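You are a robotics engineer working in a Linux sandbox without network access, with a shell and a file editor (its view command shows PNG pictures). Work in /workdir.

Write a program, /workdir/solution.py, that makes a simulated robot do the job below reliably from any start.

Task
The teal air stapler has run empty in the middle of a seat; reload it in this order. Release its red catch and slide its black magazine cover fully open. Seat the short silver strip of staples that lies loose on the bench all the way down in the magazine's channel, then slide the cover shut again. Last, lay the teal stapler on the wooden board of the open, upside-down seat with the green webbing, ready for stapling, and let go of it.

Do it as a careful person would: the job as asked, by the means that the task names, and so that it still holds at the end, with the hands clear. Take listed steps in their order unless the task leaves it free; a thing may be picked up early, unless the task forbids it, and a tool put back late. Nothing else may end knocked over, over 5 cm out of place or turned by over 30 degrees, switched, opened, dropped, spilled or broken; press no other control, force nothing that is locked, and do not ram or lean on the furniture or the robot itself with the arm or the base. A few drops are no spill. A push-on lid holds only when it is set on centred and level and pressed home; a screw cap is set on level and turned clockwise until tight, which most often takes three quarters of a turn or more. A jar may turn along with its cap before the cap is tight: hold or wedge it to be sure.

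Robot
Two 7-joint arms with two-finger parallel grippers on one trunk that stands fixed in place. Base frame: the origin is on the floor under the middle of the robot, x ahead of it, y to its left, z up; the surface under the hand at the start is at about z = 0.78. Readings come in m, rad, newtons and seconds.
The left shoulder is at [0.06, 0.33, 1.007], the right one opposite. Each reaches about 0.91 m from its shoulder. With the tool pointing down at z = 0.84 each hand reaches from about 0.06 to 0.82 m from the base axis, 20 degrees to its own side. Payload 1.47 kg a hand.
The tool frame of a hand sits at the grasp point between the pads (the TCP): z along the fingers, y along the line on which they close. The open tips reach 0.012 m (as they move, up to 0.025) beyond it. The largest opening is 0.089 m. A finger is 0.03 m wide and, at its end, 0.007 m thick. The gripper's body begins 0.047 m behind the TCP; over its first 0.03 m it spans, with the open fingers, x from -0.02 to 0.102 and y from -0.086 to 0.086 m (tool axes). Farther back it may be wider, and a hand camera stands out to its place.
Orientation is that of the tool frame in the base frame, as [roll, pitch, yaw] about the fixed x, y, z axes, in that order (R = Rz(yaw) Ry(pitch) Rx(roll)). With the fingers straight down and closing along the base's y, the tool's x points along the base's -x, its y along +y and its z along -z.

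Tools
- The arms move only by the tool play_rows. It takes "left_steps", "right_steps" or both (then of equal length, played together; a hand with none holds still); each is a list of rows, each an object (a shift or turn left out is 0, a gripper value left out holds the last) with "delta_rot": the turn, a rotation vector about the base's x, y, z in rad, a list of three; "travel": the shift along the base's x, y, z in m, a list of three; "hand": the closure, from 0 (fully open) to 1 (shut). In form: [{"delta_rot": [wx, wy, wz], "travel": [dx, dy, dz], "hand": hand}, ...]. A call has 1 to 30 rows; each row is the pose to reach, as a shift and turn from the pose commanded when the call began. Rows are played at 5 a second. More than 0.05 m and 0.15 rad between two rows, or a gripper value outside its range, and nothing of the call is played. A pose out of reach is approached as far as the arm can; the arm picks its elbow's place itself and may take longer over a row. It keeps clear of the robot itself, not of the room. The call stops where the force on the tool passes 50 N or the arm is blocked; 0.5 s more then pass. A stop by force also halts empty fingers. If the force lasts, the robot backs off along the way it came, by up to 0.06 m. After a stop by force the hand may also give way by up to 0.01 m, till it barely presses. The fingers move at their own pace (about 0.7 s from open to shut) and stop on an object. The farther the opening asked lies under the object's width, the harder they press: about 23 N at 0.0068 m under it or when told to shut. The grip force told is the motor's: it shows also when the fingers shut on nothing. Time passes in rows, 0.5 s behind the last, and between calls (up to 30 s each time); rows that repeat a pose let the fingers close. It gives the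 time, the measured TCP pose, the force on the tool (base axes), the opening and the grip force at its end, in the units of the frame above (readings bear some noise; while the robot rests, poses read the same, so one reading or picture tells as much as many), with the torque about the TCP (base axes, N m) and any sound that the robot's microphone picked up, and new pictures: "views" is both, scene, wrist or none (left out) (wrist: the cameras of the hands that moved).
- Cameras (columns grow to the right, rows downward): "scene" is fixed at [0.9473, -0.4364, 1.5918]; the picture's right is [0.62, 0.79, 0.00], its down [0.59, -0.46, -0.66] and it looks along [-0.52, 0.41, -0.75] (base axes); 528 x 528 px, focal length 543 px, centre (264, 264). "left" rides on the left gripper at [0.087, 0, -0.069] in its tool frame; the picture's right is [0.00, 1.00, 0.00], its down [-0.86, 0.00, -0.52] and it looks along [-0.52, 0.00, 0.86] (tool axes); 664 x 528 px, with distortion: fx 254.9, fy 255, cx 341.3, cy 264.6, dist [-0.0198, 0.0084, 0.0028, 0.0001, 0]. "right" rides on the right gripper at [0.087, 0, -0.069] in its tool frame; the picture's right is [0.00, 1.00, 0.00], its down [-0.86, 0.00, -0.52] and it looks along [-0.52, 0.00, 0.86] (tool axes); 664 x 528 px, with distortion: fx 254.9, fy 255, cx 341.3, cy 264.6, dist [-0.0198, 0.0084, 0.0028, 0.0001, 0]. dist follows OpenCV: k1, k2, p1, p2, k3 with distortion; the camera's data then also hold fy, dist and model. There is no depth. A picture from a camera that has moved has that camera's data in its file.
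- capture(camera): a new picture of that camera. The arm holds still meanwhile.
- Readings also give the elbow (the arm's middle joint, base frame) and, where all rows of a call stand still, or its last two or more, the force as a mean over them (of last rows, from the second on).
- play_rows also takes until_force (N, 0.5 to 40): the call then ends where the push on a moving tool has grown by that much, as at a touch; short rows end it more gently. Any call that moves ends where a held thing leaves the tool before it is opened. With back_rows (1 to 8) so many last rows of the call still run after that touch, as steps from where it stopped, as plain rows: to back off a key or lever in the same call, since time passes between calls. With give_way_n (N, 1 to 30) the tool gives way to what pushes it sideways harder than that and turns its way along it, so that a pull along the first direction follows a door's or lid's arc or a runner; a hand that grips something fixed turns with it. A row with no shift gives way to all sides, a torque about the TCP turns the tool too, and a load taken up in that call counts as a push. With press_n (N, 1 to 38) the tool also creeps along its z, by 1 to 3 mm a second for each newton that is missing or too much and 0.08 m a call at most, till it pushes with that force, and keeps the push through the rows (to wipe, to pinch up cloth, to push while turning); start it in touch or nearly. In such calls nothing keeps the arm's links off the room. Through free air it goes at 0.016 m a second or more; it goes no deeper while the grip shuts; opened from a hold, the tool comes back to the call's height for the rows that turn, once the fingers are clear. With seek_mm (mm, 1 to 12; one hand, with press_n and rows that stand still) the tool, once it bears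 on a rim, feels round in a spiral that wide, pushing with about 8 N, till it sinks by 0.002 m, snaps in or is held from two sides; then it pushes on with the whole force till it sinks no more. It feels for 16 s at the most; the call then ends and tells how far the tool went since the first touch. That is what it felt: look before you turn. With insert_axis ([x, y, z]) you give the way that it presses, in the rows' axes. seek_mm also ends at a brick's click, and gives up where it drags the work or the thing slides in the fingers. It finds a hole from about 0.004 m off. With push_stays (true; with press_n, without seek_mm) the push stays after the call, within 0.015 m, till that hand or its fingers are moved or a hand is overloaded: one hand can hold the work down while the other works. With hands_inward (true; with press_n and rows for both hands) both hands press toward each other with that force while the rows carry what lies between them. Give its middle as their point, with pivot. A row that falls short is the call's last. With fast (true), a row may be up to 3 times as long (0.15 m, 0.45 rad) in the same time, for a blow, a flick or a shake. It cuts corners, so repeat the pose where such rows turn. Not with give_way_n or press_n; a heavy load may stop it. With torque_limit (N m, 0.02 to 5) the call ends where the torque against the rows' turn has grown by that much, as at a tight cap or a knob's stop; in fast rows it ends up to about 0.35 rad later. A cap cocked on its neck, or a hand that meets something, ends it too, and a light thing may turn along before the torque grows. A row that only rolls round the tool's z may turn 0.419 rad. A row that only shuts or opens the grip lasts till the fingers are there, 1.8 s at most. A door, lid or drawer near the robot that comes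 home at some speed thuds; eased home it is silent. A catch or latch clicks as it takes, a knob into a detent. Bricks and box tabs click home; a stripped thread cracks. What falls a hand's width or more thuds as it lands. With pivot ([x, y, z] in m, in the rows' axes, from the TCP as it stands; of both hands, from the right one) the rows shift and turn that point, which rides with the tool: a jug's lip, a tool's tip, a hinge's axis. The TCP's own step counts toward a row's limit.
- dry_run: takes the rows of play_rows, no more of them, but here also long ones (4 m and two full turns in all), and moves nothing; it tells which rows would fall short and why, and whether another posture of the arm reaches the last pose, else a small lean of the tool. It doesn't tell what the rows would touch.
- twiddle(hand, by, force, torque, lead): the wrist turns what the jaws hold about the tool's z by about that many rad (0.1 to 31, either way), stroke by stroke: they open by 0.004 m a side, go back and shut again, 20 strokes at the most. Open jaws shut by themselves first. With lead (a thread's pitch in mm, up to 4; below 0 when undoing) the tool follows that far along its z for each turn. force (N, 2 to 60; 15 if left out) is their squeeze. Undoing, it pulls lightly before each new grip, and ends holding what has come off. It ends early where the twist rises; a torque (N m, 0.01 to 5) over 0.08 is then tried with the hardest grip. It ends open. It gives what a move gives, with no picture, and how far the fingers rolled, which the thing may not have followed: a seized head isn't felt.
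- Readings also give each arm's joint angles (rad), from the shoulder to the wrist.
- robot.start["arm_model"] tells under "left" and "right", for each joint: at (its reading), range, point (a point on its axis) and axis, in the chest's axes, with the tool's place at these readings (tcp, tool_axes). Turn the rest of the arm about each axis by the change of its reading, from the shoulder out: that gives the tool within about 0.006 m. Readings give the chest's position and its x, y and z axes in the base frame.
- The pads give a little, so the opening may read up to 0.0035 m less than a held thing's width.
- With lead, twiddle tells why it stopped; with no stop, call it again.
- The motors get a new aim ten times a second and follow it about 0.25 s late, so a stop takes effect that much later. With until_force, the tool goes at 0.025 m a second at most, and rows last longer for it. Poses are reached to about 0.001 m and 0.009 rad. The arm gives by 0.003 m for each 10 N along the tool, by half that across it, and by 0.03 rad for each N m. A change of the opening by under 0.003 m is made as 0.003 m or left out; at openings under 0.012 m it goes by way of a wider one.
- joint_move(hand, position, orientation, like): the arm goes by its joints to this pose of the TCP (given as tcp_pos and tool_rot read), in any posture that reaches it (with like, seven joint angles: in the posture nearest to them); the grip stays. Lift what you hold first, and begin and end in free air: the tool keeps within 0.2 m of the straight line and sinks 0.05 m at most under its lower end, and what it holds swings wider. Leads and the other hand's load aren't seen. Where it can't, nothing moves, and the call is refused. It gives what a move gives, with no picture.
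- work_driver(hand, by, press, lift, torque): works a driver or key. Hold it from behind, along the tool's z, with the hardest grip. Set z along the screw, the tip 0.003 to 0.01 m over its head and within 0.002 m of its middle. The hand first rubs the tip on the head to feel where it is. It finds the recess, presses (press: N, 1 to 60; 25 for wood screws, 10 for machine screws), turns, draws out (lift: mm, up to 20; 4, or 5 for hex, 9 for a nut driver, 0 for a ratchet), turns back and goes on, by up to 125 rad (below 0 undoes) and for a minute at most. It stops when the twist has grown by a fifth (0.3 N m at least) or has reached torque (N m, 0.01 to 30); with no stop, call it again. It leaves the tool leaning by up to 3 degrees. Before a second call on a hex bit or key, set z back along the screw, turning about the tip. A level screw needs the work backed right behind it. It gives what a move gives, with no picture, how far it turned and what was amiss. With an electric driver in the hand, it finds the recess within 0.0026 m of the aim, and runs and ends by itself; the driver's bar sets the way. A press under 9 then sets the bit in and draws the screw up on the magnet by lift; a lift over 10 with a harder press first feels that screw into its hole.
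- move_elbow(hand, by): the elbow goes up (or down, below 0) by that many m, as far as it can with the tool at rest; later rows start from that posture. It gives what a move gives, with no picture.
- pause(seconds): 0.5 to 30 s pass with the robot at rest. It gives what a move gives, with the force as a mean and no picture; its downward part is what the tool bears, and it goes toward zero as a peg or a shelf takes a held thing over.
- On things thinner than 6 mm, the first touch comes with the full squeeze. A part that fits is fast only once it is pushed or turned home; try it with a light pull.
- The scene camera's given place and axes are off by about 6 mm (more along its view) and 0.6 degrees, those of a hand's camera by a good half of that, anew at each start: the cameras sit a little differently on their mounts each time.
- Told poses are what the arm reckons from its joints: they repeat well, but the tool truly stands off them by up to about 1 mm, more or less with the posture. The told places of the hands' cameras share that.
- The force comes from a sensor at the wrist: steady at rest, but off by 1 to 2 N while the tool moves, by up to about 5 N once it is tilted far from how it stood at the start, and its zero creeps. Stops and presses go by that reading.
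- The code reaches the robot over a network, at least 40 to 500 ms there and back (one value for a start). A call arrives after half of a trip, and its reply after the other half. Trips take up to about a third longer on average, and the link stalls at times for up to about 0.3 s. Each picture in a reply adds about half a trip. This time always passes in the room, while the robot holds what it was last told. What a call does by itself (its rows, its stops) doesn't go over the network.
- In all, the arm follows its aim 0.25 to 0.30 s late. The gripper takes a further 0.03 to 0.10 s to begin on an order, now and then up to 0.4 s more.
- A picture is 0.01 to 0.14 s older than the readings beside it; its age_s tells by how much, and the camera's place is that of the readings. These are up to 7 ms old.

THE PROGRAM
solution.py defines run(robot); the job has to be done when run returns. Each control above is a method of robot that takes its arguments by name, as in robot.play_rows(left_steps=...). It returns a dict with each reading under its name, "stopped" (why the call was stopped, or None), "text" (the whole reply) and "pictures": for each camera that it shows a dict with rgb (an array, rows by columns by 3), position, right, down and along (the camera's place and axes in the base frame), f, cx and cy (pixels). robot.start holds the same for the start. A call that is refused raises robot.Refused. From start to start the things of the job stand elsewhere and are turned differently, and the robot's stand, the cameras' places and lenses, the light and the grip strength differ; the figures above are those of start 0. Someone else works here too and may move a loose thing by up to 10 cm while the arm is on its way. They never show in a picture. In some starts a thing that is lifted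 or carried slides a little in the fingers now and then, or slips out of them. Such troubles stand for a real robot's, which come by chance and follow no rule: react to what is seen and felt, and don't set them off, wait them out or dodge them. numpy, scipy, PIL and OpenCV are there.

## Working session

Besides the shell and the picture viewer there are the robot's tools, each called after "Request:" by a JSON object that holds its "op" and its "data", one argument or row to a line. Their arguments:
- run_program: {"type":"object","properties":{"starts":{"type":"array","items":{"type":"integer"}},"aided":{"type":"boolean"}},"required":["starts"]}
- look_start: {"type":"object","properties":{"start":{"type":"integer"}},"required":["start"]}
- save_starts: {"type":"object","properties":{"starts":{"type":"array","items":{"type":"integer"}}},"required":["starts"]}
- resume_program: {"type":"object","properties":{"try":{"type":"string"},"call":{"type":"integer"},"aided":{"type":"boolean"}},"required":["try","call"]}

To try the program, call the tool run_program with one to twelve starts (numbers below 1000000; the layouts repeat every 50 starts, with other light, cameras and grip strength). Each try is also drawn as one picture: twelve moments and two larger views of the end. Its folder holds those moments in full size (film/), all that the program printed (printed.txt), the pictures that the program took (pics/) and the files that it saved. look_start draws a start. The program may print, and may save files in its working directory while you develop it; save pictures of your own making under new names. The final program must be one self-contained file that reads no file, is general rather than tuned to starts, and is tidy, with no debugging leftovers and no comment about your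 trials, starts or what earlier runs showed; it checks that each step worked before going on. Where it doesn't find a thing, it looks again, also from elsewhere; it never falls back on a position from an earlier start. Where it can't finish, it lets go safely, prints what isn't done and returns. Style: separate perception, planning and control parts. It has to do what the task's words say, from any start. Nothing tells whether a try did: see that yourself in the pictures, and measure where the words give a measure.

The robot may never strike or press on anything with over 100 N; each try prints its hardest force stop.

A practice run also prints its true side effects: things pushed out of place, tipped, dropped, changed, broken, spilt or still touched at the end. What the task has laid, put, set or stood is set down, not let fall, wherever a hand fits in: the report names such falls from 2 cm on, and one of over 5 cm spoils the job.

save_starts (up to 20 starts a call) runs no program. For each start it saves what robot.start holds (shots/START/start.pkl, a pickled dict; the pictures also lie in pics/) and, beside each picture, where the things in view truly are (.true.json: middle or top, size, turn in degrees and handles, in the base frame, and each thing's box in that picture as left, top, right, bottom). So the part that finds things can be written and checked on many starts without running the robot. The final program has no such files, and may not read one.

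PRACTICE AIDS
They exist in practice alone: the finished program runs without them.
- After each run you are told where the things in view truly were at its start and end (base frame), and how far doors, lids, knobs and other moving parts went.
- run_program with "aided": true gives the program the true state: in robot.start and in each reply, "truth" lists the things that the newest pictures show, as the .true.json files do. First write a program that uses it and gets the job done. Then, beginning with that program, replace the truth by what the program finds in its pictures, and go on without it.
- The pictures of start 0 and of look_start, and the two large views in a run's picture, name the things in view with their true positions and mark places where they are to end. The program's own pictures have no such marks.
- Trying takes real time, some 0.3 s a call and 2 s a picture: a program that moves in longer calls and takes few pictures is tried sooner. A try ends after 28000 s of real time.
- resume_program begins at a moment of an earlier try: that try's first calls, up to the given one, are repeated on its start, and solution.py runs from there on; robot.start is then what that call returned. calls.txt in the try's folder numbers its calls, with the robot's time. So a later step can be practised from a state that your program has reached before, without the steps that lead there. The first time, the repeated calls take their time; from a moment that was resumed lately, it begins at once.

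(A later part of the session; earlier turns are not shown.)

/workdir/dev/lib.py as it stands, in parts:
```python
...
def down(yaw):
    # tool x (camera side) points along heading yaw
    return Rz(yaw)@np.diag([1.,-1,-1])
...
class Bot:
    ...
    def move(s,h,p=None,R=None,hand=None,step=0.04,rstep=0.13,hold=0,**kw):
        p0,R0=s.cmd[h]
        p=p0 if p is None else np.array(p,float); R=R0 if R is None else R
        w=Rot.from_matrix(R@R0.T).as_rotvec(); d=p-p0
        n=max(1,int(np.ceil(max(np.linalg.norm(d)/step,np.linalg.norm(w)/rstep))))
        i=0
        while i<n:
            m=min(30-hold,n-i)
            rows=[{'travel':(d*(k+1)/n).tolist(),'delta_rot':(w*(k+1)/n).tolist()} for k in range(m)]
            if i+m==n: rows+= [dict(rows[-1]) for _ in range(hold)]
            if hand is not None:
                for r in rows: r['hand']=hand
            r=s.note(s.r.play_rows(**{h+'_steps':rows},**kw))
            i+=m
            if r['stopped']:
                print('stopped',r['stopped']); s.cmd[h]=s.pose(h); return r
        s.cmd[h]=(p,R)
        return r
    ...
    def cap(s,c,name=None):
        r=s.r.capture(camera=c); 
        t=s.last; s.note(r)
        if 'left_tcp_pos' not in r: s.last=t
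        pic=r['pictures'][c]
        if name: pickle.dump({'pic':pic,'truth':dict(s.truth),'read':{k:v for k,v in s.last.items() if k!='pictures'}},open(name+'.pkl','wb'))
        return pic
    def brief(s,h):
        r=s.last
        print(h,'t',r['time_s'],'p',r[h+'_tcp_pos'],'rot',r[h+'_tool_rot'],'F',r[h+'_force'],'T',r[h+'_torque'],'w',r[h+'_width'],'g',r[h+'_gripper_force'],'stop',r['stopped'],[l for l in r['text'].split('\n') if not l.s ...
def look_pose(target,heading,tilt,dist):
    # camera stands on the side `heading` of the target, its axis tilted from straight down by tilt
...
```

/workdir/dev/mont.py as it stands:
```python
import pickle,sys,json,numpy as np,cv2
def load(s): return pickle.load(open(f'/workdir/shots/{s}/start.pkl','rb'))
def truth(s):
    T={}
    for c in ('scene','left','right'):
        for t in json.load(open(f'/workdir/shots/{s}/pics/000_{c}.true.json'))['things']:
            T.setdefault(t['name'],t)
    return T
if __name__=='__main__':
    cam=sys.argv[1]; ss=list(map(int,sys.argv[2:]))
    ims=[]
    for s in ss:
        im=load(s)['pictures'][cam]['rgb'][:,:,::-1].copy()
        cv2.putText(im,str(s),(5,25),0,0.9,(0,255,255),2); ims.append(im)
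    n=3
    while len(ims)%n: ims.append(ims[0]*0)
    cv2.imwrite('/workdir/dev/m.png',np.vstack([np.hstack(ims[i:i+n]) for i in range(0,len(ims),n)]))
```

Request:
{"op": "run_program", "data": {
  "starts": [0],
  "aided": true
}}

```text
start 0: the program ran to its end; ended at 46 s after 33 calls; force stops 0; side effects: none; picture: runs/003_start0/film.png
truly, at the start (base frame, m): magazine cover middle [0.494, -0.198, 0.813], slid to 0.0 (shut 0.0, open 0.095); staple strip middle [0.61, -0.34, 0.783], turned -28.0 degrees; teal stapler magazine top [0.546, -0.205, 0.797], turned 173.0 degrees; air stapler middle [0.491, -0.146, 0.803], turned 173.0 degrees; board of the open seat top [0.524, 0.308, 0.85], turned -121.0 degrees; loose thread middle [0.419, 0.045, 0.781]; loose thread middle [0.528, 0.0, 0.781]; teal stapler catch middle [0.421, -0.164, 0.816], slid to -0.0 (shut 0.0, open 0.01); stapler trigger middle [0.538, -0.168, 0.803], turned to -0.0 degrees (shut 0.0, open 17.0); seat cover edge middle [0.519, 0.31, 0.841], its own corners [[0.455, 0.628, 0.882], [0.201, 0.213, 0.882], [0.59, 0.012, 0.885], [0.819, 0.388, 0.886]], 36% lying open; open seat middle [0.522, 0.305, 0.817], turned -121.0 degrees; seat wadding middle [0.329, 0.421, 0.841], its own corners [[0.405, 0.57, 0.852], [0.231, 0.3, 0.854], [0.231, 0.243, 0.829], [0.443, 0.589, 0.829]], 86% lying open
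truly, at the end (base frame, m): magazine cover middle [0.494, -0.198, 0.813], slid to 0.0 (shut 0.0, open 0.095); staple strip middle [0.61, -0.34, 0.783], turned -28.0 degrees; teal stapler magazine top [0.546, -0.205, 0.797], turned 173.0 degrees; air stapler middle [0.491, -0.146, 0.803], turned 173.0 degrees; board of the open seat top [0.524, 0.308, 0.85], turned -121.0 degrees; flat screwdriver middle [0.717, -0.374, 0.791], turned 132.0 degrees; loose thread middle [0.681, -0.463, 0.781]; loose thread middle [0.739, -0.247, 0.781]; stapler trigger middle [0.538, -0.168, 0.803], turned to -0.0 degrees (shut 0.0, open 17.0); loose thread middle [0.797, -0.219, 0.781]; striped phone middle [0.868, -0.245, 0.785], turned -150.0 degrees; loose thread middle [0.876, -0.465, 0.781]; seat cover edge middle [0.519, 0.31, 0.841], its own corners [[0.455, 0.628, 0.882], [0.201, 0.213, 0.882], [0.59, 0.012, 0.885], [0.819, 0.388, 0.886]], 36% lying open; teal stapler catch middle [0.421, -0.164, 0.816], slid to 0.0 (shut 0.0, open 0.01); open seat middle [0.522, 0.305, 0.817], turned -121.0 degrees; lining offcut middle [0.972, -0.375, 0.782], its own corners [[0.949, -0.361, 0.78], [0.975, -0.4, 0.781], [0.996, -0.391, 0.78], [0.969, -0.351, 0.781]], 100% lying open
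truly, parts that move: magazine cover slides from 0 (shut) to 95 (open) mm: 0 at the start, 0 to 0 on the way, 0 at the end; teal stapler catch slides from 0 (shut) to 10 (open) mm: -0 at the start, -0 to -0 on the way, 0 at the end; stapler trigger turns from 0 (shut) to 17 (open) degrees: -0 at the start, -0 to -0 on the way, -0 at the end
28] F [-4.5, 2.6, 9.4] T [0.5, -0.14, 0.21] w 0.09 g 1.1 stop None ["right joints allow a turn about the tool's z of: [5.76, -0.698]"]
[ 0.494      -0.20433021  0.88087107] [-1.43044790e-16  6.44216465e-01 -7.64834490e-01]
right t 23.1 p [0.5226, -0.2049, 0.9127] rot [3.027, -0.031, -2.087] F [-0.2, 0.1, -0.2] T [-0.02, -0.03, 0.0] w 0.0887 g 0.0 stop None ['right hand out of reach, approached as far as the arm can: row 1 (row 1: joint 7 at its end (1 is at the shoulder); short by 0.032 m and 0.0 rad)', "right joints allow a turn about the tool's z of: [6.109, 0.0]"]
[ 0.421      -0.16352278  0.88416397] [-1.25375716e-16  5.64642026e-01 -8.25327834e-01]
right t 27.6 p [0.4485, -0.1637, 0.9165] rot [3.079, -0.119, -2.093] F [-0.1, -0.1, -0.6] T [0.01, -0.01, 0.01] w 0.0887 g 0.1 stop None ["right joints allow a turn about the tool's z of: [6.283, -0.175]"]
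[ 0.40075207 -0.164       0.88986703] [ 7.17354106e-01 -8.78505410e-17 -6.96699172e-01]
right t 34.1 p [0.4294, -0.1642, 0.9216] rot [2.981, 0.054, 2.623] F [0.0, 0.4, 0.8] T [-0.08, 0.02, -0.01] w 0.0887 g 0.0 stop None ["right joints allow a turn about the tool's z of: [4.363, -1.745]"]
[ 0.63512918 -0.34        0.81670466] [ 5.14136011e-01 -6.29635021e-17 -8.57700887e-01]
right t 40.1 p [0.6633, -0.3404, 0.849] rot [3.11, -0.171, 2.614] F [-0.7, 0.1, 0.1] T [-0.02, -0.12, 0.01] w 0.0887 g 0.2 stop None ["right joints allow a turn about the tool's z of: [5.061, -0.873]"]
[ 0.61334517 -0.34182747  0.82961247] [ 0.68743164 -0.37554562 -0.62160267]
right t 45.7 p [0.642, -0.3422, 0.8621] rot [2.932, 0.143, 2.119] F [0.4, 0.4, 0.8] T [-0.06, 0.09, -0.01] w 0.0887 g 0.1 stop None ["right joints allow a turn about the tool's z of: [4.538, -1.571]"]
time_s: 45.7
left_tcp_pos: [0.4612, 0.1874, 1.0942]
left_tool_rot: [3.141, 0.0, 3.141]
left_force: [-0.2, 0.2, 0.2]
left_torque: [-0.03, -0.02, -0.01]
left_width: 0.0887
left_gripper_force: 0.0
left_joint angles: [0.279, -0.176, 0.056, 1.866, 0.01, 1.45, -2.808]
left_elbow: [0.0589, 0.3272, 1.3051]
right_tcp_pos: [0.642, -0.3422, 0.8621]
right_tool_rot: [2.932, 0.143, 2.119]
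right_force: [0.4, 0.4, 0.8]
right_torque: [-0.06, 0.09, -0.01]
right_width: 0.0887
right_gripper_force: 0.1
right_joint angles: [2.049, -1.695, -1.285, 1.897, -1.785, 1.703, -1.391]
right_elbow: [0.2389, -0.5669, 0.9861]
right joints allow a turn about the tool's z of: [4.538, -1.571]
chest position: [-0.0002, 0.0, 1.0072]
chest axes: [[1.0, 0.0, 0.0001], [0.0, 1.0, 0.0], [-0.0001, 0.0, 1.0]]
```

```bash
cd /workdir; ls runs/003_start0 runs/003_start0/*/; cut -c1-400 runs/003_start0/printed.txt; cat runs/003_start0/calls.txt | cut -c1-200
```

```text
runs/003_start0:
calls.txt
film
film.png
pics
printed.txt
solution.py
v0.pkl
v1.pkl
v2.pkl
v3.pkl
v4.pkl
v5.pkl
v6.pkl
v7.pkl

runs/003_start0/film/:
00_0s.png
01_6s.png
02_12s.png
03_12s.png
04_17s.png
05_22s.png
06_28s.png
07_33s.png
08_38s.png
09_38s.png
10_44s.png
11_46s.png

runs/003_start0/pics/:
000_left.json
000_left.png
000_right.json
000_right.png
000_scene.json
000_scene.png
006_right.json
006_right.png
011_right.json
011_right.png
016_right.json
016_right.png
021_right.json
021_right.png
026_right.json
026_right.png
031_right.json
031_right.png
036_right.json
036_right.png
041_right.json
041_right.png
[{'name': 'magazine cover', 'centre': [0.494, -0.198, 0.813], 'handles': [[0.444, -0.192, 0.82]], 'moves': 'slides', 'axis': [-0.99, 0.13, 0.0], 'now': 0.0, 'shut_open': [0.0, 0.095]}, {'name': 'staple strip', 'centre': [0.61, -0.34, 0.783], 'size': [0.04, 0.012, 0.006], 'yaw': -28.0, 'tilt': 0, 'foot_top_z': [0.78, 0.786]}, {'name': 'teal stapler magazine', 'top': [0.546, -0.205, 0.797], 'size': 
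[ 0.52988197 -0.146       0.89898843] [ 4.02415556e-06 -4.92816922e-22 -9.99993325e-01]
right t 7.0 p [0.5301, -0.145, 0.8988] rot [-3.14, -0.541, -3.141] F [-1.9, 0.3, -1.4] T [-0.04, -0.15, 0.03] w 0.0887 g 0.1 stop None ["right joints allow a turn about the tool's z of: [5.585, -0.873]"]
[ 0.45759263 -0.164       0.84076582] [ 9.98367543e-02 -1.22264762e-17 -9.94997122e-01]
right t 11.5 p [0.4581, -0.1642, 0.8406] rot [-3.14, -0.447, 3.14] F [-1.2, -0.2, -1.0] T [0.02, -0.11, 0.0] w 0.0887 g 0.2 stop None ["right joints allow a turn about the tool's z of: [5.76, -1.047]"]
[ 0.58109508 -0.205       0.83669078] [ 9.98367543e-02 -1.22264762e-17 -9.94997122e-01]
right t 16.9 p [0.5816, -0.2014, 0.842] rot [3.124, -0.442, -3.128] F [-4.5, 2.6, 9.4] T [0.5, -0.14, 0.21] w 0.09 g 1.1 stop None ["right joints allow a turn about the tool's z of: [5.76, -0.698]"]
[ 0.494      -0.20433021  0.88087107] [-1.43044790e-16  6.44216465e-01 -7.64834490e-01]
right t 23.1 p [0.5226, -0.2049, 0.9127] rot [3.027, -0.031, -2.087] F [-0.2, 0.1, -0.2] T [-0.02, -0.03, 0.0] w 0.0887 g 0.0 stop None ['right hand out of reach, approached as far as the arm can: row 1 (row 1: joint 7 at its end (1 is at the shoulder); short by 0.032 m and 0.0 rad)', "right joints allow a turn about the tool's z of: [6.109, 0.0]"]
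[ 0.421      -0.16352278  0.88416397] [-1.25375716e-16  5.64642026e-01 -8.25327834e-01]
right t 27.6 p [0.4485, -0.1637, 0.9165] rot [3.079, -0.119, -2.093] F [-0.1, -0.1, -0.6] T [0.01, -0.01, 0.01] w 0.0887 g 0.1 stop None ["right joints allow a turn about the tool's z of: [6.283, -0.175]"]
[ 0.40075207 -0.164       0.88986703] [ 7.17354106e-01 -8.78505410e-17 -6.96699172e-01]
right t 34.1 p [0.4294, -0.1642, 0.9216] rot [2.981, 0.054, 2.623] F [0.0, 0.4, 0.8] T [-0.08, 0.02, -0.01] w 0.0887 g 0.0 stop None ["right joints allow a turn about the tool's z of: [4.363, -1.745]"]
[ 0.63512918 -0.34        0.81670466] [ 5.14136011e-01 -6.29635021e-17 -8.57700887e-01]
right t 40.1 p [0.6633, -0.3404, 0.849] rot [3.11, -0.171, 2.614] F [-0.7, 0.1, 0.1] T [-0.02, -0.12, 0.01] w 0.0887 g 0.2 stop None ["right joints allow a turn about the tool's z of: [5.061, -0.873]"]
[ 0.61334517 -0.34182747  0.82961247] [ 0.68743164 -0.37554562 -0.62160267]
right t 45.7 p [0.642, -0.3422, 0.8621] rot [2.932, 0.143, 2.119] F [0.4, 0.4, 0.8] T [-0.06, 0.09, -0.01] w 0.0887 g 0.1 stop None ["right joints allow a turn about the tool's z of: [4.538, -1.571]"]
time_s: 45.7
left_tcp_pos: [0.4612, 0.1874, 1.0942]
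left_tool_rot: [3.141, 0.0, 3.141]
left_force: [-0.2, 0.2, 0.2]
left_torque: [-0.03, -0.02, -0.01]
left_width: 0.0887
left_gripper_force: 0.0
left_joint angles: [0.279, -0.176, 0.056, 1.866, 0.01, 1.45, -2.808]
left_elbow: [0.0589, 0.3272, 1.3051]
right_tcp_pos: [0.642, -0.3422, 0.8621]
right_tool_rot: [2.932, 0.143, 2.119]
right_force: [0.4, 0.4, 0.8]
right_torque: [-0.06, 0.09, -0.01]
right_width: 0.0887
right_gripper_force: 0.1
right_joint angles: [2.049, -1.695, -1.285, 1.897, -1.785, 1.703, -1.391]
right_elbow: [0.2389, -0.5669, 0.9861]
right joints allow a turn about the tool's z of: [4.538, -1.571]
chest position: [-0.0002, 0.0, 1.0072]
chest axes: [[1.0, 0.0, 0.0001], [0.0, 1.0, 0.0], [-0.0001, 0.0, 1.0]]
1 1.8 s play_rows
2 3.7 s play_rows
3 5.9 s play_rows
4 7.0 s play_rows
5 7.4 s capture
6 8.8 s play_rows
7 10.1 s play_rows
8 11.5 s play_rows
9 12.1 s capture
10 13.6 s play_rows
11 15.3 s play_rows
12 16.9 s play_rows
13 17.2 s capture
14 19.1 s play_rows
15 22.0 s play_rows
16 23.1 s play_rows
17 23.5 s capture
18 24.8 s play_rows
19 26.5 s play_rows
20 27.6 s play_rows
21 28.0 s capture
22 29.3 s play_rows
23 32.8 s play_rows
24 34.1 s play_rows
25 34.5 s capture
26 35.8 s play_rows
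27 38.5 s play_rows
28 40.1 s play_rows
29 40.5 s capture
30 42.2 s play_rows
31 44.2 s play_rows
32 45.7 s play_rows
33 46.1 s capture
```

View /workdir/runs/003_start0/film.png

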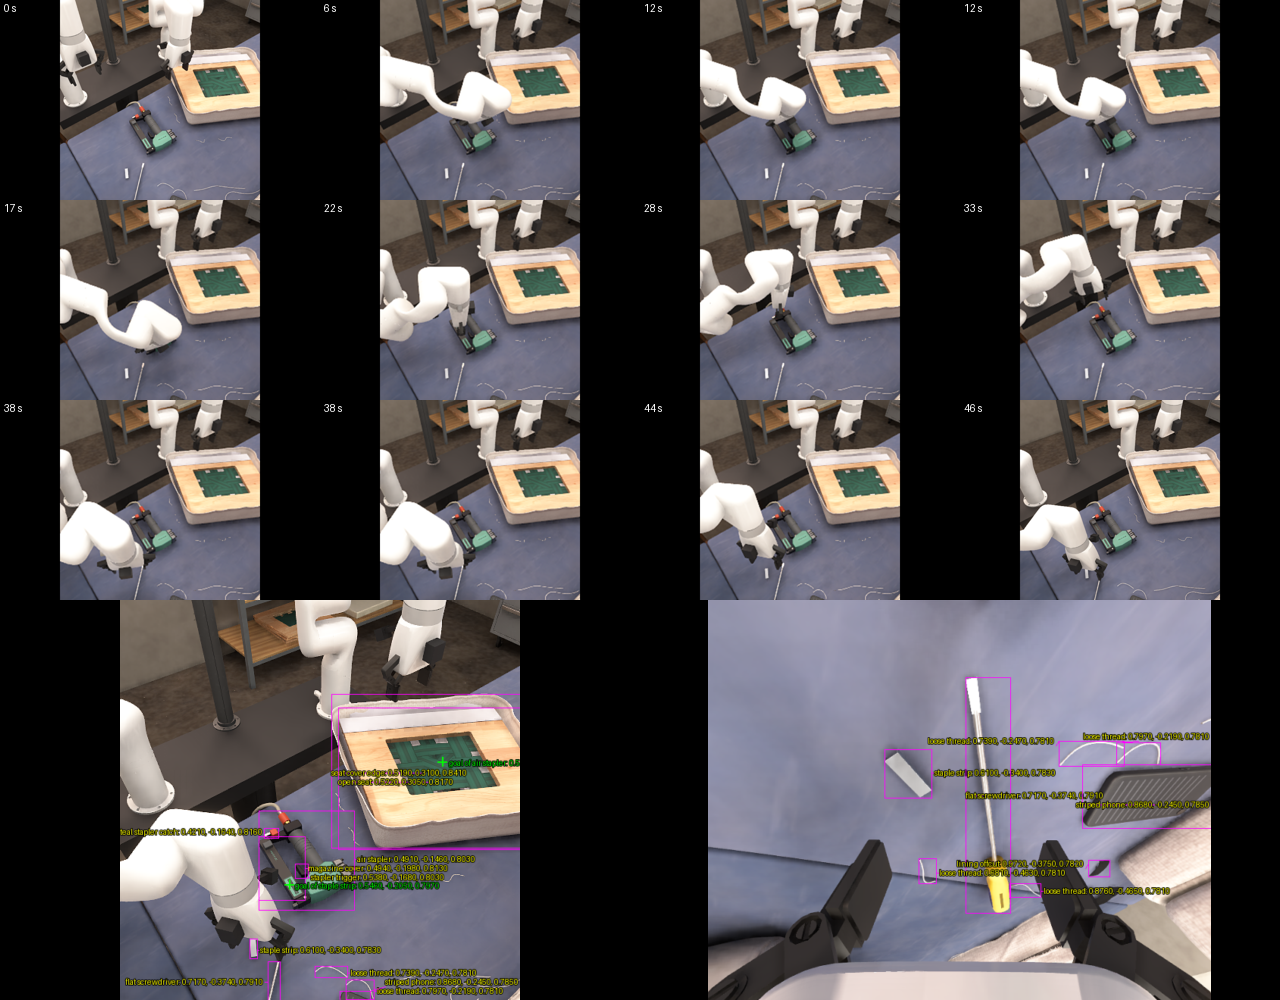

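```bash
cd /workdir; cat > dev/crop.py <<'E'
import sys,cv2,numpy as np
# usage: crop.py out scale ncols file:x0,y0,x1,y1 ...
out=sys.argv[1]; sc=float(sys.argv[2]); n=int(sys.argv[3]); ims=[]
for a in sys.argv[4:]:
    f,_,b=a.partition(':'); im=cv2.imread(f)
    if b: x0,y0,x1,y1=map(int,b.split(',')); im=im[y0:y1,x0:x1]
    ims.append(cv2.resize(im,None,fx=sc,fy=sc,interpolation=cv2.INTER_CUBIC if sc>=1 else cv2.INTER_AREA))
H=max(i.shape[0] for i in ims); W=max(i.shape[1] for i in ims)
ims=[cv2.copyMakeBorder(i,0,H-i.shape[0],0,W-i.shape[1],0) for i in ims]
while len(ims)%n: ims.append(ims[0]*0)
cv2.imwrite(out,np.vstack([np.hstack(ims[i:i+n]) for i in range(0,len(ims),n)]))
E
P=runs/003_start0/pics; python3 dev/crop.py dev/m.png 1.2 2 $P/006_right.png $P/011_right.png $P/016_right.png $P/021_right.png
```

```text
(no output)
```

View /workdir/dev/m.png

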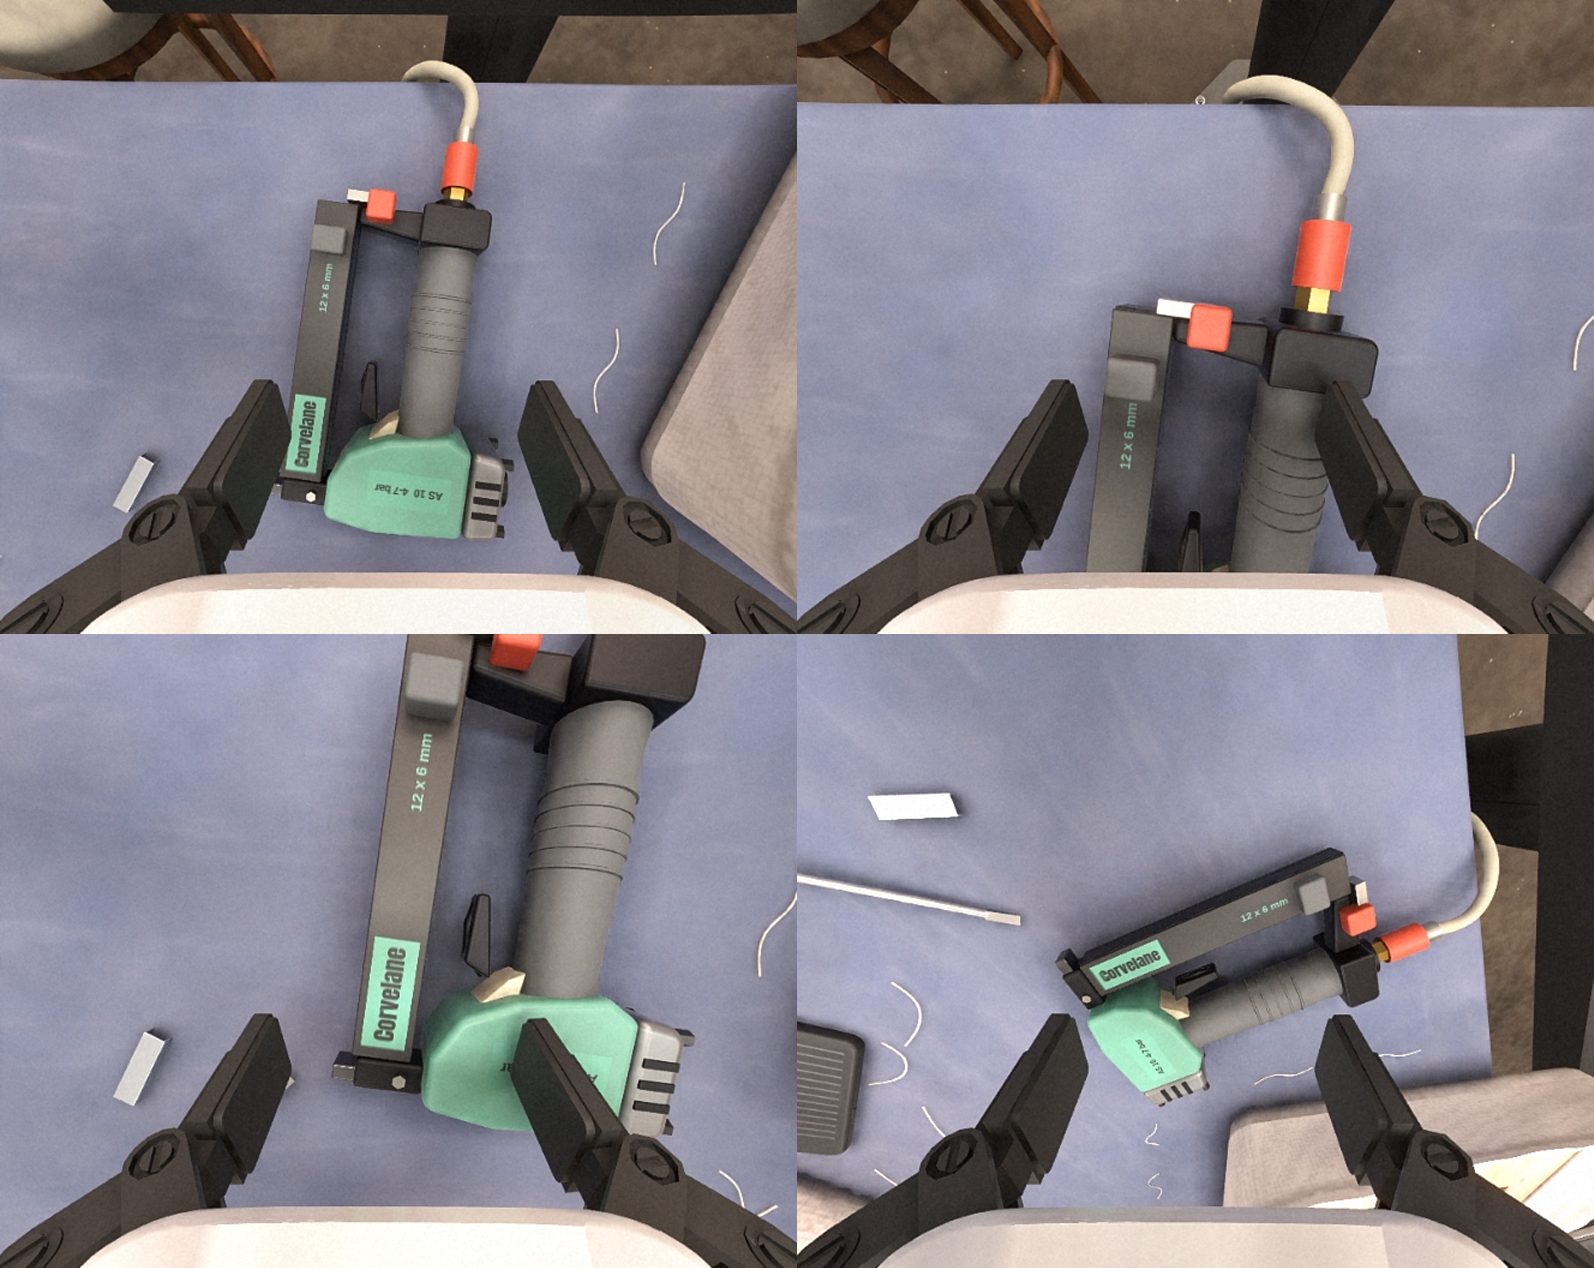

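```bash
cd /workdir; P=runs/003_start0/pics; python3 dev/crop.py dev/m.png 3 2 $P/026_right.png:230,100,490,330 $P/031_right.png:200,130,460,360 $P/036_right.png:200,100,460,330 $P/041_right.png:200,130,460,360
```

```text
(no output)
```

View /workdir/dev/m.png

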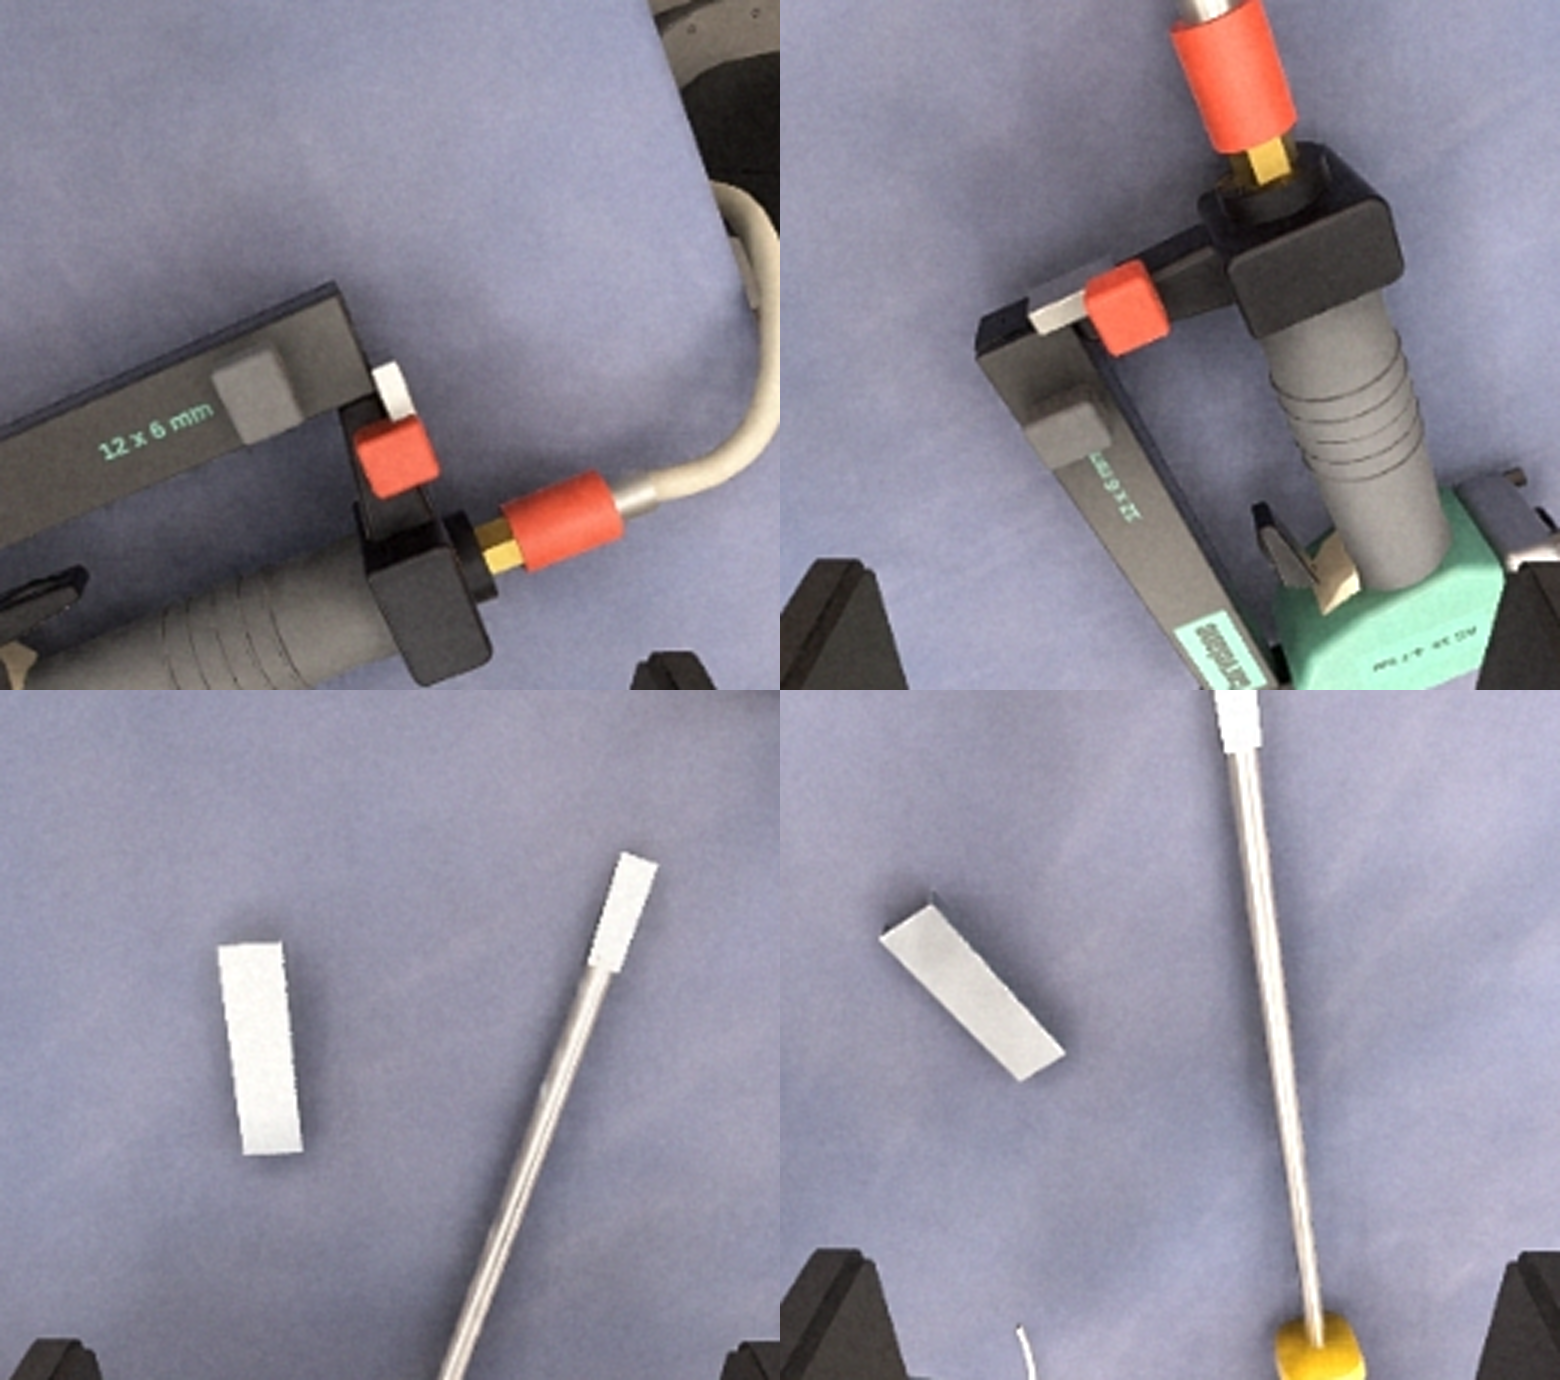

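```bash
cd /workdir; cat > dev/geo.py <<'E'
import numpy as np, cv2, pickle, json
from scipy.spatial.transform import Rotation as Rot
def Rz(a): return Rot.from_rotvec([0,0,a]).as_matrix()
def loadpic(png):
    d=json.load(open(png[:-4]+'.json')); d['rgb']=cv2.imread(png)[:,:,::-1].copy(); return d
def proj(pic,P):
    R=np.array([pic['right'],pic['down'],pic['along']]); q=(np.asarray(P,float)-pic['position'])@R.T
    x=q[...,0]/q[...,2]; y=q[...,1]/q[...,2]
    k1,k2,p1,p2,k3=pic.get('dist',[0]*5); r2=x*x+y*y; g=1+r2*(k1+r2*(k2+r2*k3))
    xd=x*g+2*p1*x*y+p2*(r2+2*x*x); yd=y*g+p1*(r2+2*y*y)+2*p2*x*y
    return np.stack([pic['f']*xd+pic['cx'],pic.get('fy',pic['f'])*yd+pic['cy']],-1)
def ray(pic,uv):
    K=np.array([[pic['f'],0,pic['cx']],[0,pic.get('fy',pic['f']),pic['cy']],[0,0,1.]])
    n=cv2.undistortPoints(np.array(uv,float).reshape(-1,1,2),K,np.array(pic.get('dist',[0]*5),float)).reshape(-1,2)
    R=np.array([pic['right'],pic['down'],pic['along']]); d=np.c_[n,np.ones(len(n))]@R
    return d/np.linalg.norm(d,axis=1,keepdims=True)
def rect(pic,o,yaw,z,xr,yr,res,grid=0.01):
    xs=np.arange(xr[0],xr[1],res); ys=np.arange(yr[1],yr[0],-res)
    X,Y=np.meshgrid(xs,ys); P=np.stack([X,Y,X*0],-1)@Rz(yaw).T+[o[0],o[1],z]
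    uv=proj(pic,P).astype(np.float32)
    im=cv2.remap(np.ascontiguousarray(pic['rgb'][:,:,::-1]),uv[...,0],uv[...,1],cv2.INTER_CUBIC)
    if grid:
        ov=im.copy()
        for x in np.arange(np.ceil(xr[0]/grid),xr[1]/grid)*grid:
            c=int(round((x-xr[0])/res)); cv2.line(ov,(c,0),(c,im.shape[0]),(0,255,255),1); cv2.putText(im,'%d'%round(x*1000),(c-10,12),0,0.38,(0,255,255),1)
        for y in np.arange(np.ceil(yr[0]/grid),yr[1]/grid)*grid:
            c=int(round((yr[1]-y)/res)); cv2.line(ov,(0,c),(im.shape[1],c),(0,255,255),1); cv2.putText(im,'%d'%round(y*1000),(0,c+4),0,0.38,(0,255,255),1)
        im=cv2.addWeighted(im,0.8,ov,0.2,0)
    return im
E
python3 -c "
import sys; sys.path.insert(0,'dev')
from geo import *
P='runs/003_start0/pics/'
im=rect(loadpic(P+'006_right.png'),(0.491,-0.146),np.radians(172.7),0.815,(-0.14,0.14),(-0.085,0.085),0.0002)
cv2.imwrite('dev/m.png',im)
from mont import *
for s in range(30):
    T=truth(s); a=T['air stapler']; R=Rz(np.radians(a['yaw'])); c=np.array(a['centre'])*[1,1,0]
    f=lambda p:np.round((np.array(p)-c)@R*1000,1)
    try: print(s,f(T['magazine cover']['centre']),f(T['magazine cover']['handles'][0]),f(T['teal stapler catch']['centre']),f(T['teal stapler catch']['handles'][0]),f(T['teal stapler magazine']['top']),f(T['stapler trigger']['centre']))
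    except KeyError as e: print(s,e)
" | head -12
```

```text
0 [ -9.3  51.2 813. ] [ 41.   51.4 820. ] [ 67.3  26.4 816. ] [ 65.7  23.2 820. ] [-61.8  51.9 797. ] [-49.3  16.1 803. ]
1 [ -9.2  51.4 813. ] [ 40.4  50.8 820. ] [ 67.8  27.6 816. ] [ 65.   23.1 820. ] [-62.2  50.6 797. ] [-49.   15.7 803. ]
2 [ -9.8  51.3 813. ] [ 40.4  51.1 820. ] [ 67.   26.3 816. ] [ 64.6  22.5 820. ] [-61.4  51.8 797. ] [-49.2  15.9 803. ]
3 [ -9.5  50.7 813. ] [ 40.3  50.2 820. ] [ 67.3  26.6 816. ] [ 64.4  22.1 820. ] [-62.4  50.8 797. ] [-49.9  15.8 803. ]
4 [ -9.9  50.8 813. ] [ 40.5  50.9 820. ] [ 66.9  26.7 816. ] [ 65.1  22.9 820. ] [-62.1  50.1 797. ] [-49.7  15.2 803. ]
5 [ -9.4  51.3 813. ] [ 40.9  50.6 820. ] [ 67.5  27.2 816. ] [ 65.   22.9 820. ] [-61.7  50.8 797. ] [-48.9  16.  803. ]
6 [ -8.9  50.9 813. ] [ 40.1  50.7 820. ] [ 66.5  27.2 816. ] [ 64.6  23.1 820. ] [-61.9  51.9 797. ] [-49.3  16.1 803. ]
7 [-10.2  51.1 813. ] [ 40.1  52.1 820. ] [ 66.8  27.6 816. ] [ 65.3  24.3 820. ] [-62.7  50.8 797. ] [-49.6  15.2 803. ]
8 [ -9.3  50.3 813. ] [ 39.9  50.5 820. ] [ 66.5  27.1 816. ] [ 65.   22.9 820. ] [-62.6  50.7 797. ] [-49.8  14.9 803. ]
9 [ -9.   51.2 813. ] [ 40.7  51.1 820. ] [ 67.6  26.7 816. ] [ 65.2  23.4 820. ] [-61.5  51.5 797. ] [-49.   16.4 803. ]
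10 [-10.  51. 813.] [ 40.  51. 820.] [ 67.  27. 816.] [ 65.  23. 820.] [-62.  51. 797.] [-50.  15. 803.]
11 [ -9.6  51.5 813. ] [ 40.7  50.9 820. ] [ 67.8  27.4 816. ] [ 65.3  22.9 820. ] [-62.1  51.7 797. ] [-49.5  16.1 803. ]
```

View /workdir/dev/m.png

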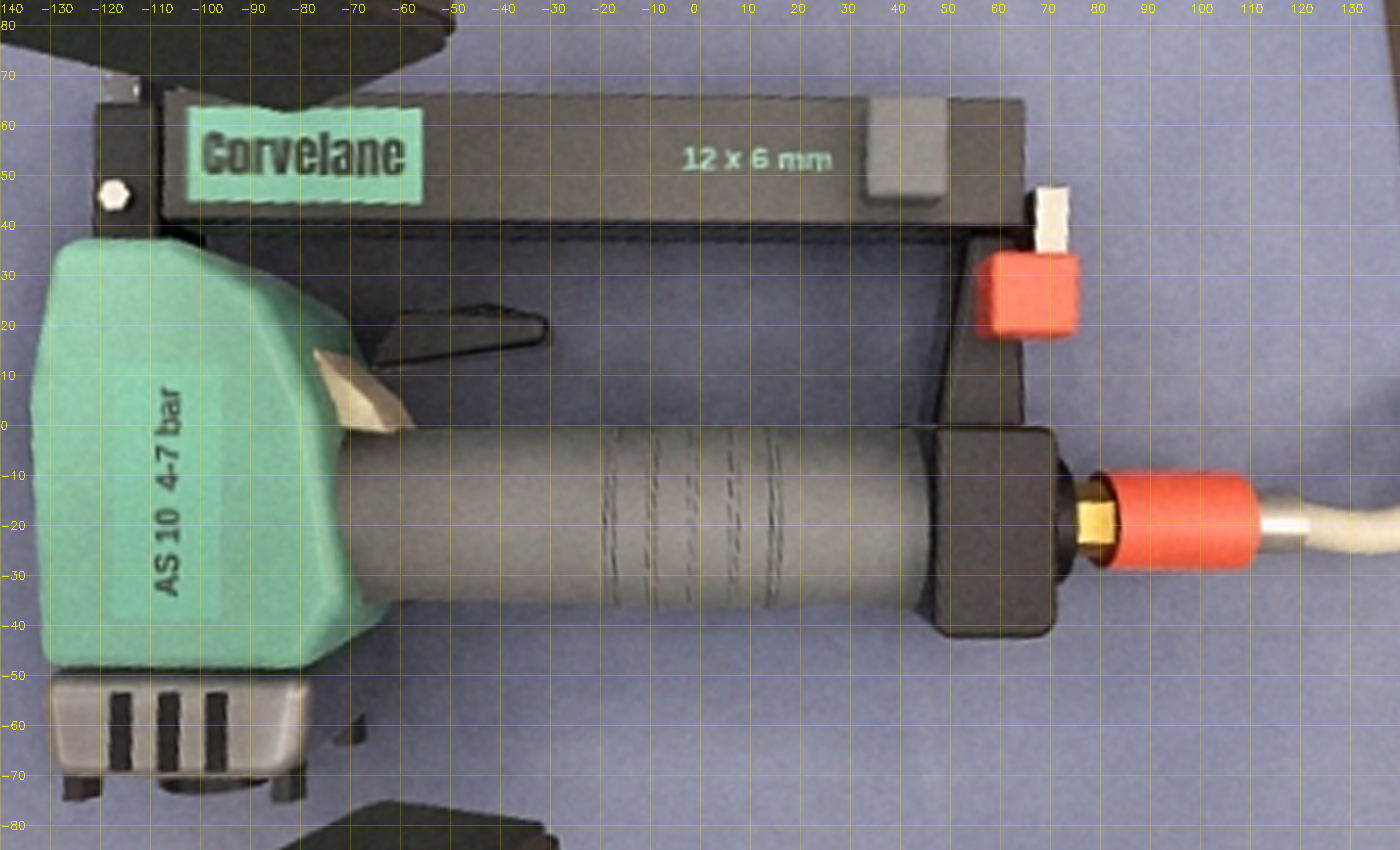

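```bash
cd /workdir; cat > dev/e2.py <<'E'
def run(robot):
    b=Bot(robot)
    T=b.truth
    a=T['air stapler']; c=np.array(a['centre'])*[1,1,0]; yaw=np.radians(172.7); S=Rz(yaw)
    W=lambda x,y,z: c+S@np.array([x,y,z])
    h='right'
    R=down(np.pi)
    b.move(h,[0.45,-0.35,0.83],R)
    for cl in (0,0.2,0.4,0.6,0.75,0.85,1.0):
        b.move(h,[0.45,-0.35,0.812],R,hand=cl,hold=5)
        r=b.move(h,[0.45,-0.35,0.785],R,step=0.002,until_force=3); b.brief(h)
    b.move(h,[0.45,-0.35,0.87],R)
    b.cap(h,'closed')
    R=down(yaw)
    for name,x,y in (('cover',-0.02,0.051),('knob',0.04,0.051),('catch',0.065,0.02),('handle',0.0,-0.018),('block',0.06,-0.021),('head',-0.105,-0.01)):
        b.move(h,W(x,y,0.87),R)
        b.move(h,W(x,y,0.858),R)
        r=b.move(h,W(x,y,0.83),R,step=0.002,until_force=3); print(name,end=' '); b.brief(h)
        b.move(h,W(x,y,0.87),R)
E
cat dev/lib.py dev/e2.py > solution.py
```

```text
(no output)
```

Request:
{"op": "run_program", "data": {
  "starts": [0],
  "aided": true
}}

```text
start 0: the program ran to its end; ended at 74 s after 41 calls; force stops 0; side effects: none; picture: runs/004_start0/film.png
truly, at the start (base frame, m): magazine cover middle [0.494, -0.198, 0.813], slid to 0.0 (shut 0.0, open 0.095); staple strip middle [0.61, -0.34, 0.783], turned -28.0 degrees; teal stapler magazine top [0.546, -0.205, 0.797], turned 173.0 degrees; air stapler middle [0.491, -0.146, 0.803], turned 173.0 degrees; board of the open seat top [0.524, 0.308, 0.85], turned -121.0 degrees; loose thread middle [0.419, 0.045, 0.781]; loose thread middle [0.528, 0.0, 0.781]; teal stapler catch middle [0.421, -0.164, 0.816], slid to -0.0 (shut 0.0, open 0.01); stapler trigger middle [0.538, -0.168, 0.803], turned to -0.0 degrees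 (shut 0.0, open 17.0); seat cover edge middle [0.519, 0.31, 0.841], its own corners [[0.455, 0.628, 0.882], [0.201, 0.213, 0.882], [0.59, 0.012, 0.885], [0.819, 0.388, 0.886]], 36% lying open; open seat middle [0.522, 0.305, 0.817], turned -121.0 degrees; seat wadding middle [0.329, 0.421, 0.841], its own corners [[0.405, 0.57, 0.852], [0.231, 0.3, 0.854], [0.231, 0.243, 0.829], [0.443, 0.589, 0.829]], 86% lying open
truly, at the end (base frame, m): magazine cover middle [0.494, -0.198, 0.813], slid to 0.0 (shut 0.0, open 0.095); staple strip middle [0.61, -0.34, 0.783], turned -28.0 degrees; teal stapler magazine top [0.546, -0.205, 0.797], turned 173.0 degrees; air stapler middle [0.491, -0.146, 0.803], turned 173.0 degrees; board of the open seat top [0.524, 0.308, 0.85], turned -121.0 degrees; stapler trigger middle [0.538, -0.168, 0.803], turned to -0.0 degrees (shut 0.0, open 17.0); teal stapler catch middle [0.421, -0.164, 0.816], slid to 0.0004 (shut 0.0, open 0.01); loose thread middle [0.528, 0.0, 0.781]; loose thread middle [0.739, -0.247, 0.781]; loose thread middle [0.689, 0.0, 0.781]; loose thread middle [0.797, -0.219, 0.781]; loose thread middle [0.419, 0.045, 0.781]; loose thread middle [0.875, -0.092, 0.781]; striped phone middle [0.868, -0.245, 0.785], turned -150.0 degrees; loose thread middle [0.749, 0.095, 0.781]; flat screwdriver middle [0.717, -0.374, 0.791], turned 132.0 degrees
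truly, parts that move: magazine cover slides from 0 (shut) to 95 (open) mm: 0 at the start, 0 to 0 on the way, 0 at the end; teal stapler catch slides from 0 (shut) to 10 (open) mm: -0 at the start, -0 to 0.4 on the way, 0.4 at the end; stapler trigger turns from 0 (shut) to 17 (open) degrees: -0 at the start, -0 to -0 on the way, -0 at the end
0.0 g 17.4 stop stopped in row 7 (right hand): the force on the tool changed by as much as was asked; the commanded pose now lies on the row's line, as far along as the tool got ["right joints allow a turn about the tool's z of: [5.585, -1.222]", "stopped in row 7 (right hand): the force on the tool changed by as much as was asked; the commanded pose now lies on the row's line, as far along as the tool got"]
stopped stopped in row 8 (right hand): the force on the tool changed by as much as was asked; the commanded pose now lies on the row's line, as far along as the tool got
handle right t 60.9 p [0.4932, -0.1273, 0.8461] rot [3.14, 0.0, 3.014] F [0.1, 0.1, 0.6] T [-0.05, 0.0, 0.02] w 0.0 g 18.9 stop stopped in row 8 (right hand): the force on the tool changed by as much as was asked; the commanded pose now lies on the row's line, as far along as the tool got ["right joints allow a turn about the tool's z of: [5.411, -1.222]", "stopped in row 8 (right hand): the force on the tool changed by as much as was asked; the commanded pose now lies on the row's line, as far along as the tool got"]
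stopped stopped in row 7 (right hand): the force on the tool changed by as much as was asked; the commanded pose now lies on the row's line, as far along as the tool got
block right t 66.6 p [0.4339, -0.1172, 0.8504] rot [3.141, 0.002, 3.016] F [0.1, 0.1, 0.4] T [-0.01, 0.03, 0.02] w 0.0 g 18.4 stop stopped in row 7 (right hand): the force on the tool changed by as much as was asked; the commanded pose now lies on the row's line, as far along as the tool got ["right joints allow a turn about the tool's z of: [5.411, -1.396]", "stopped in row 7 (right hand): the force on the tool changed by as much as was asked; the commanded pose now lies on the row's line, as far along as the tool got"]
stopped stopped in row 6 (right hand): the force on the tool changed by as much as was asked; the commanded pose now lies on the row's line, as far along as the tool got
head right t 72.7 p [0.5965, -0.1496, 0.8511] rot [-3.138, 0.002, 3.014] F [0.2, 0.0, 0.4] T [-0.02, 0.02, 0.01] w 0.0 g 18.5 stop stopped in row 6 (right hand): the force on the tool changed by as much as was asked; the commanded pose now lies on the row's line, as far along as the tool got ["right joints allow a turn about the tool's z of: [5.585, -1.047]", "stopped in row 6 (right hand): the force on the tool changed by as much as was asked; the commanded pose now lies on the row's line, as far along as the tool got"]
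```

```bash
cd /workdir; grep -v '^stopped' runs/004_start0/printed.txt | cut -c1-150; python3 - <<'E'
import re
s=open('/workdir/dev/lib.py').read()
s=s.replace("""'stop',r['stopped'],[l for l in r['text'].split('\\n') if not l.startswith(('left_','right_','chest','time'))])""","""'stop',(r['stopped'] or '')[:70],[l[:150] for l in r['text'].split('\\n') if not l.startswith(('left_','right_','chest','time','stopped','left joints','right joints'))])""")
s=s.replace("print('stopped',r['stopped']); ","")
open('/workdir/dev/lib.py','w').write(s)
E
```

```text
right t 7.9 p [0.4503, -0.3493, 0.7923] rot [3.141, -0.002, 3.138] F [0.0, 0.0, 0.3] T [-0.02, -0.01, 0.01] w 0.0887 g 0.2 stop stopped in row 12 (rig
right t 12.7 p [0.4494, -0.3505, 0.7984] rot [3.141, -0.002, -3.137] F [0.0, -0.5, 0.7] T [-0.01, 0.0, 0.01] w 0.0707 g 0.1 stop stopped in row 9 (rig
right t 17.2 p [0.4506, -0.3497, 0.8025] rot [-3.138, 0.004, 3.14] F [0.0, 0.2, 0.5] T [0.0, 0.01, 0.01] w 0.0536 g 0.8 stop stopped in row 7 (right h
right t 21.5 p [0.4494, -0.3496, 0.8045] rot [3.141, -0.004, 3.138] F [0.0, -0.1, 0.3] T [0.0, 0.02, 0.0] w 0.0356 g 0.3 stop stopped in row 6 (right 
right t 25.5 p [0.4504, -0.3503, 0.8055] rot [3.135, 0.002, -3.134] F [0.2, 0.0, 0.1] T [-0.01, 0.02, 0.01] w 0.0216 g 0.1 stop stopped in row 5 (righ
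right t 29.7 p [0.4504, -0.3499, 0.8053] rot [-3.136, 0.004, 3.14] F [-0.3, 0.4, 0.4] T [-0.04, 0.0, 0.0] w 0.0137 g 0.1 stop stopped in row 6 (right 
right t 34.0 p [0.4495, -0.3499, 0.8043] rot [3.141, -0.003, 3.14] F [-0.1, 0.2, 0.2] T [-0.01, -0.02, 0.01] w 0.0 g 18.5 stop stopped in row 6 (right
cover right t 42.7 p [0.5045, -0.1994, 0.8379] rot [-3.142, -0.001, 3.016] F [-0.1, 0.2, 0.7] T [-0.03, -0.02, 0.01] w 0.0 g 17.2 stop stopped in row 
knob right t 48.6 p [0.445, -0.1917, 0.8487] rot [3.142, 0.0, 3.014] F [-0.1, 0.1, 0.6] T [0.0, -0.01, 0.0] w 0.0 g 17.1 stop stopped in row 7 (right 
catch right t 54.5 p [0.4241, -0.1583, 0.8488] rot [3.142, 0.0, 3.014] F [0.1, 0.2, 0.5] T [-0.07, 0.01, 0.01] w 0.0 g 17.4 stop stopped in row 7 (rig
handle right t 60.9 p [0.4932, -0.1273, 0.8461] rot [3.14, 0.0, 3.014] F [0.1, 0.1, 0.6] T [-0.05, 0.0, 0.02] w 0.0 g 18.9 stop stopped in row 8 (righ
block right t 66.6 p [0.4339, -0.1172, 0.8504] rot [3.141, 0.002, 3.016] F [0.1, 0.1, 0.4] T [-0.01, 0.03, 0.02] w 0.0 g 18.4 stop stopped in row 7 (r
head right t 72.7 p [0.5965, -0.1496, 0.8511] rot [-3.138, 0.002, 3.014] F [0.2, 0.0, 0.4] T [-0.02, 0.02, 0.01] w 0.0 g 18.5 stop stopped in row 6 (r
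```

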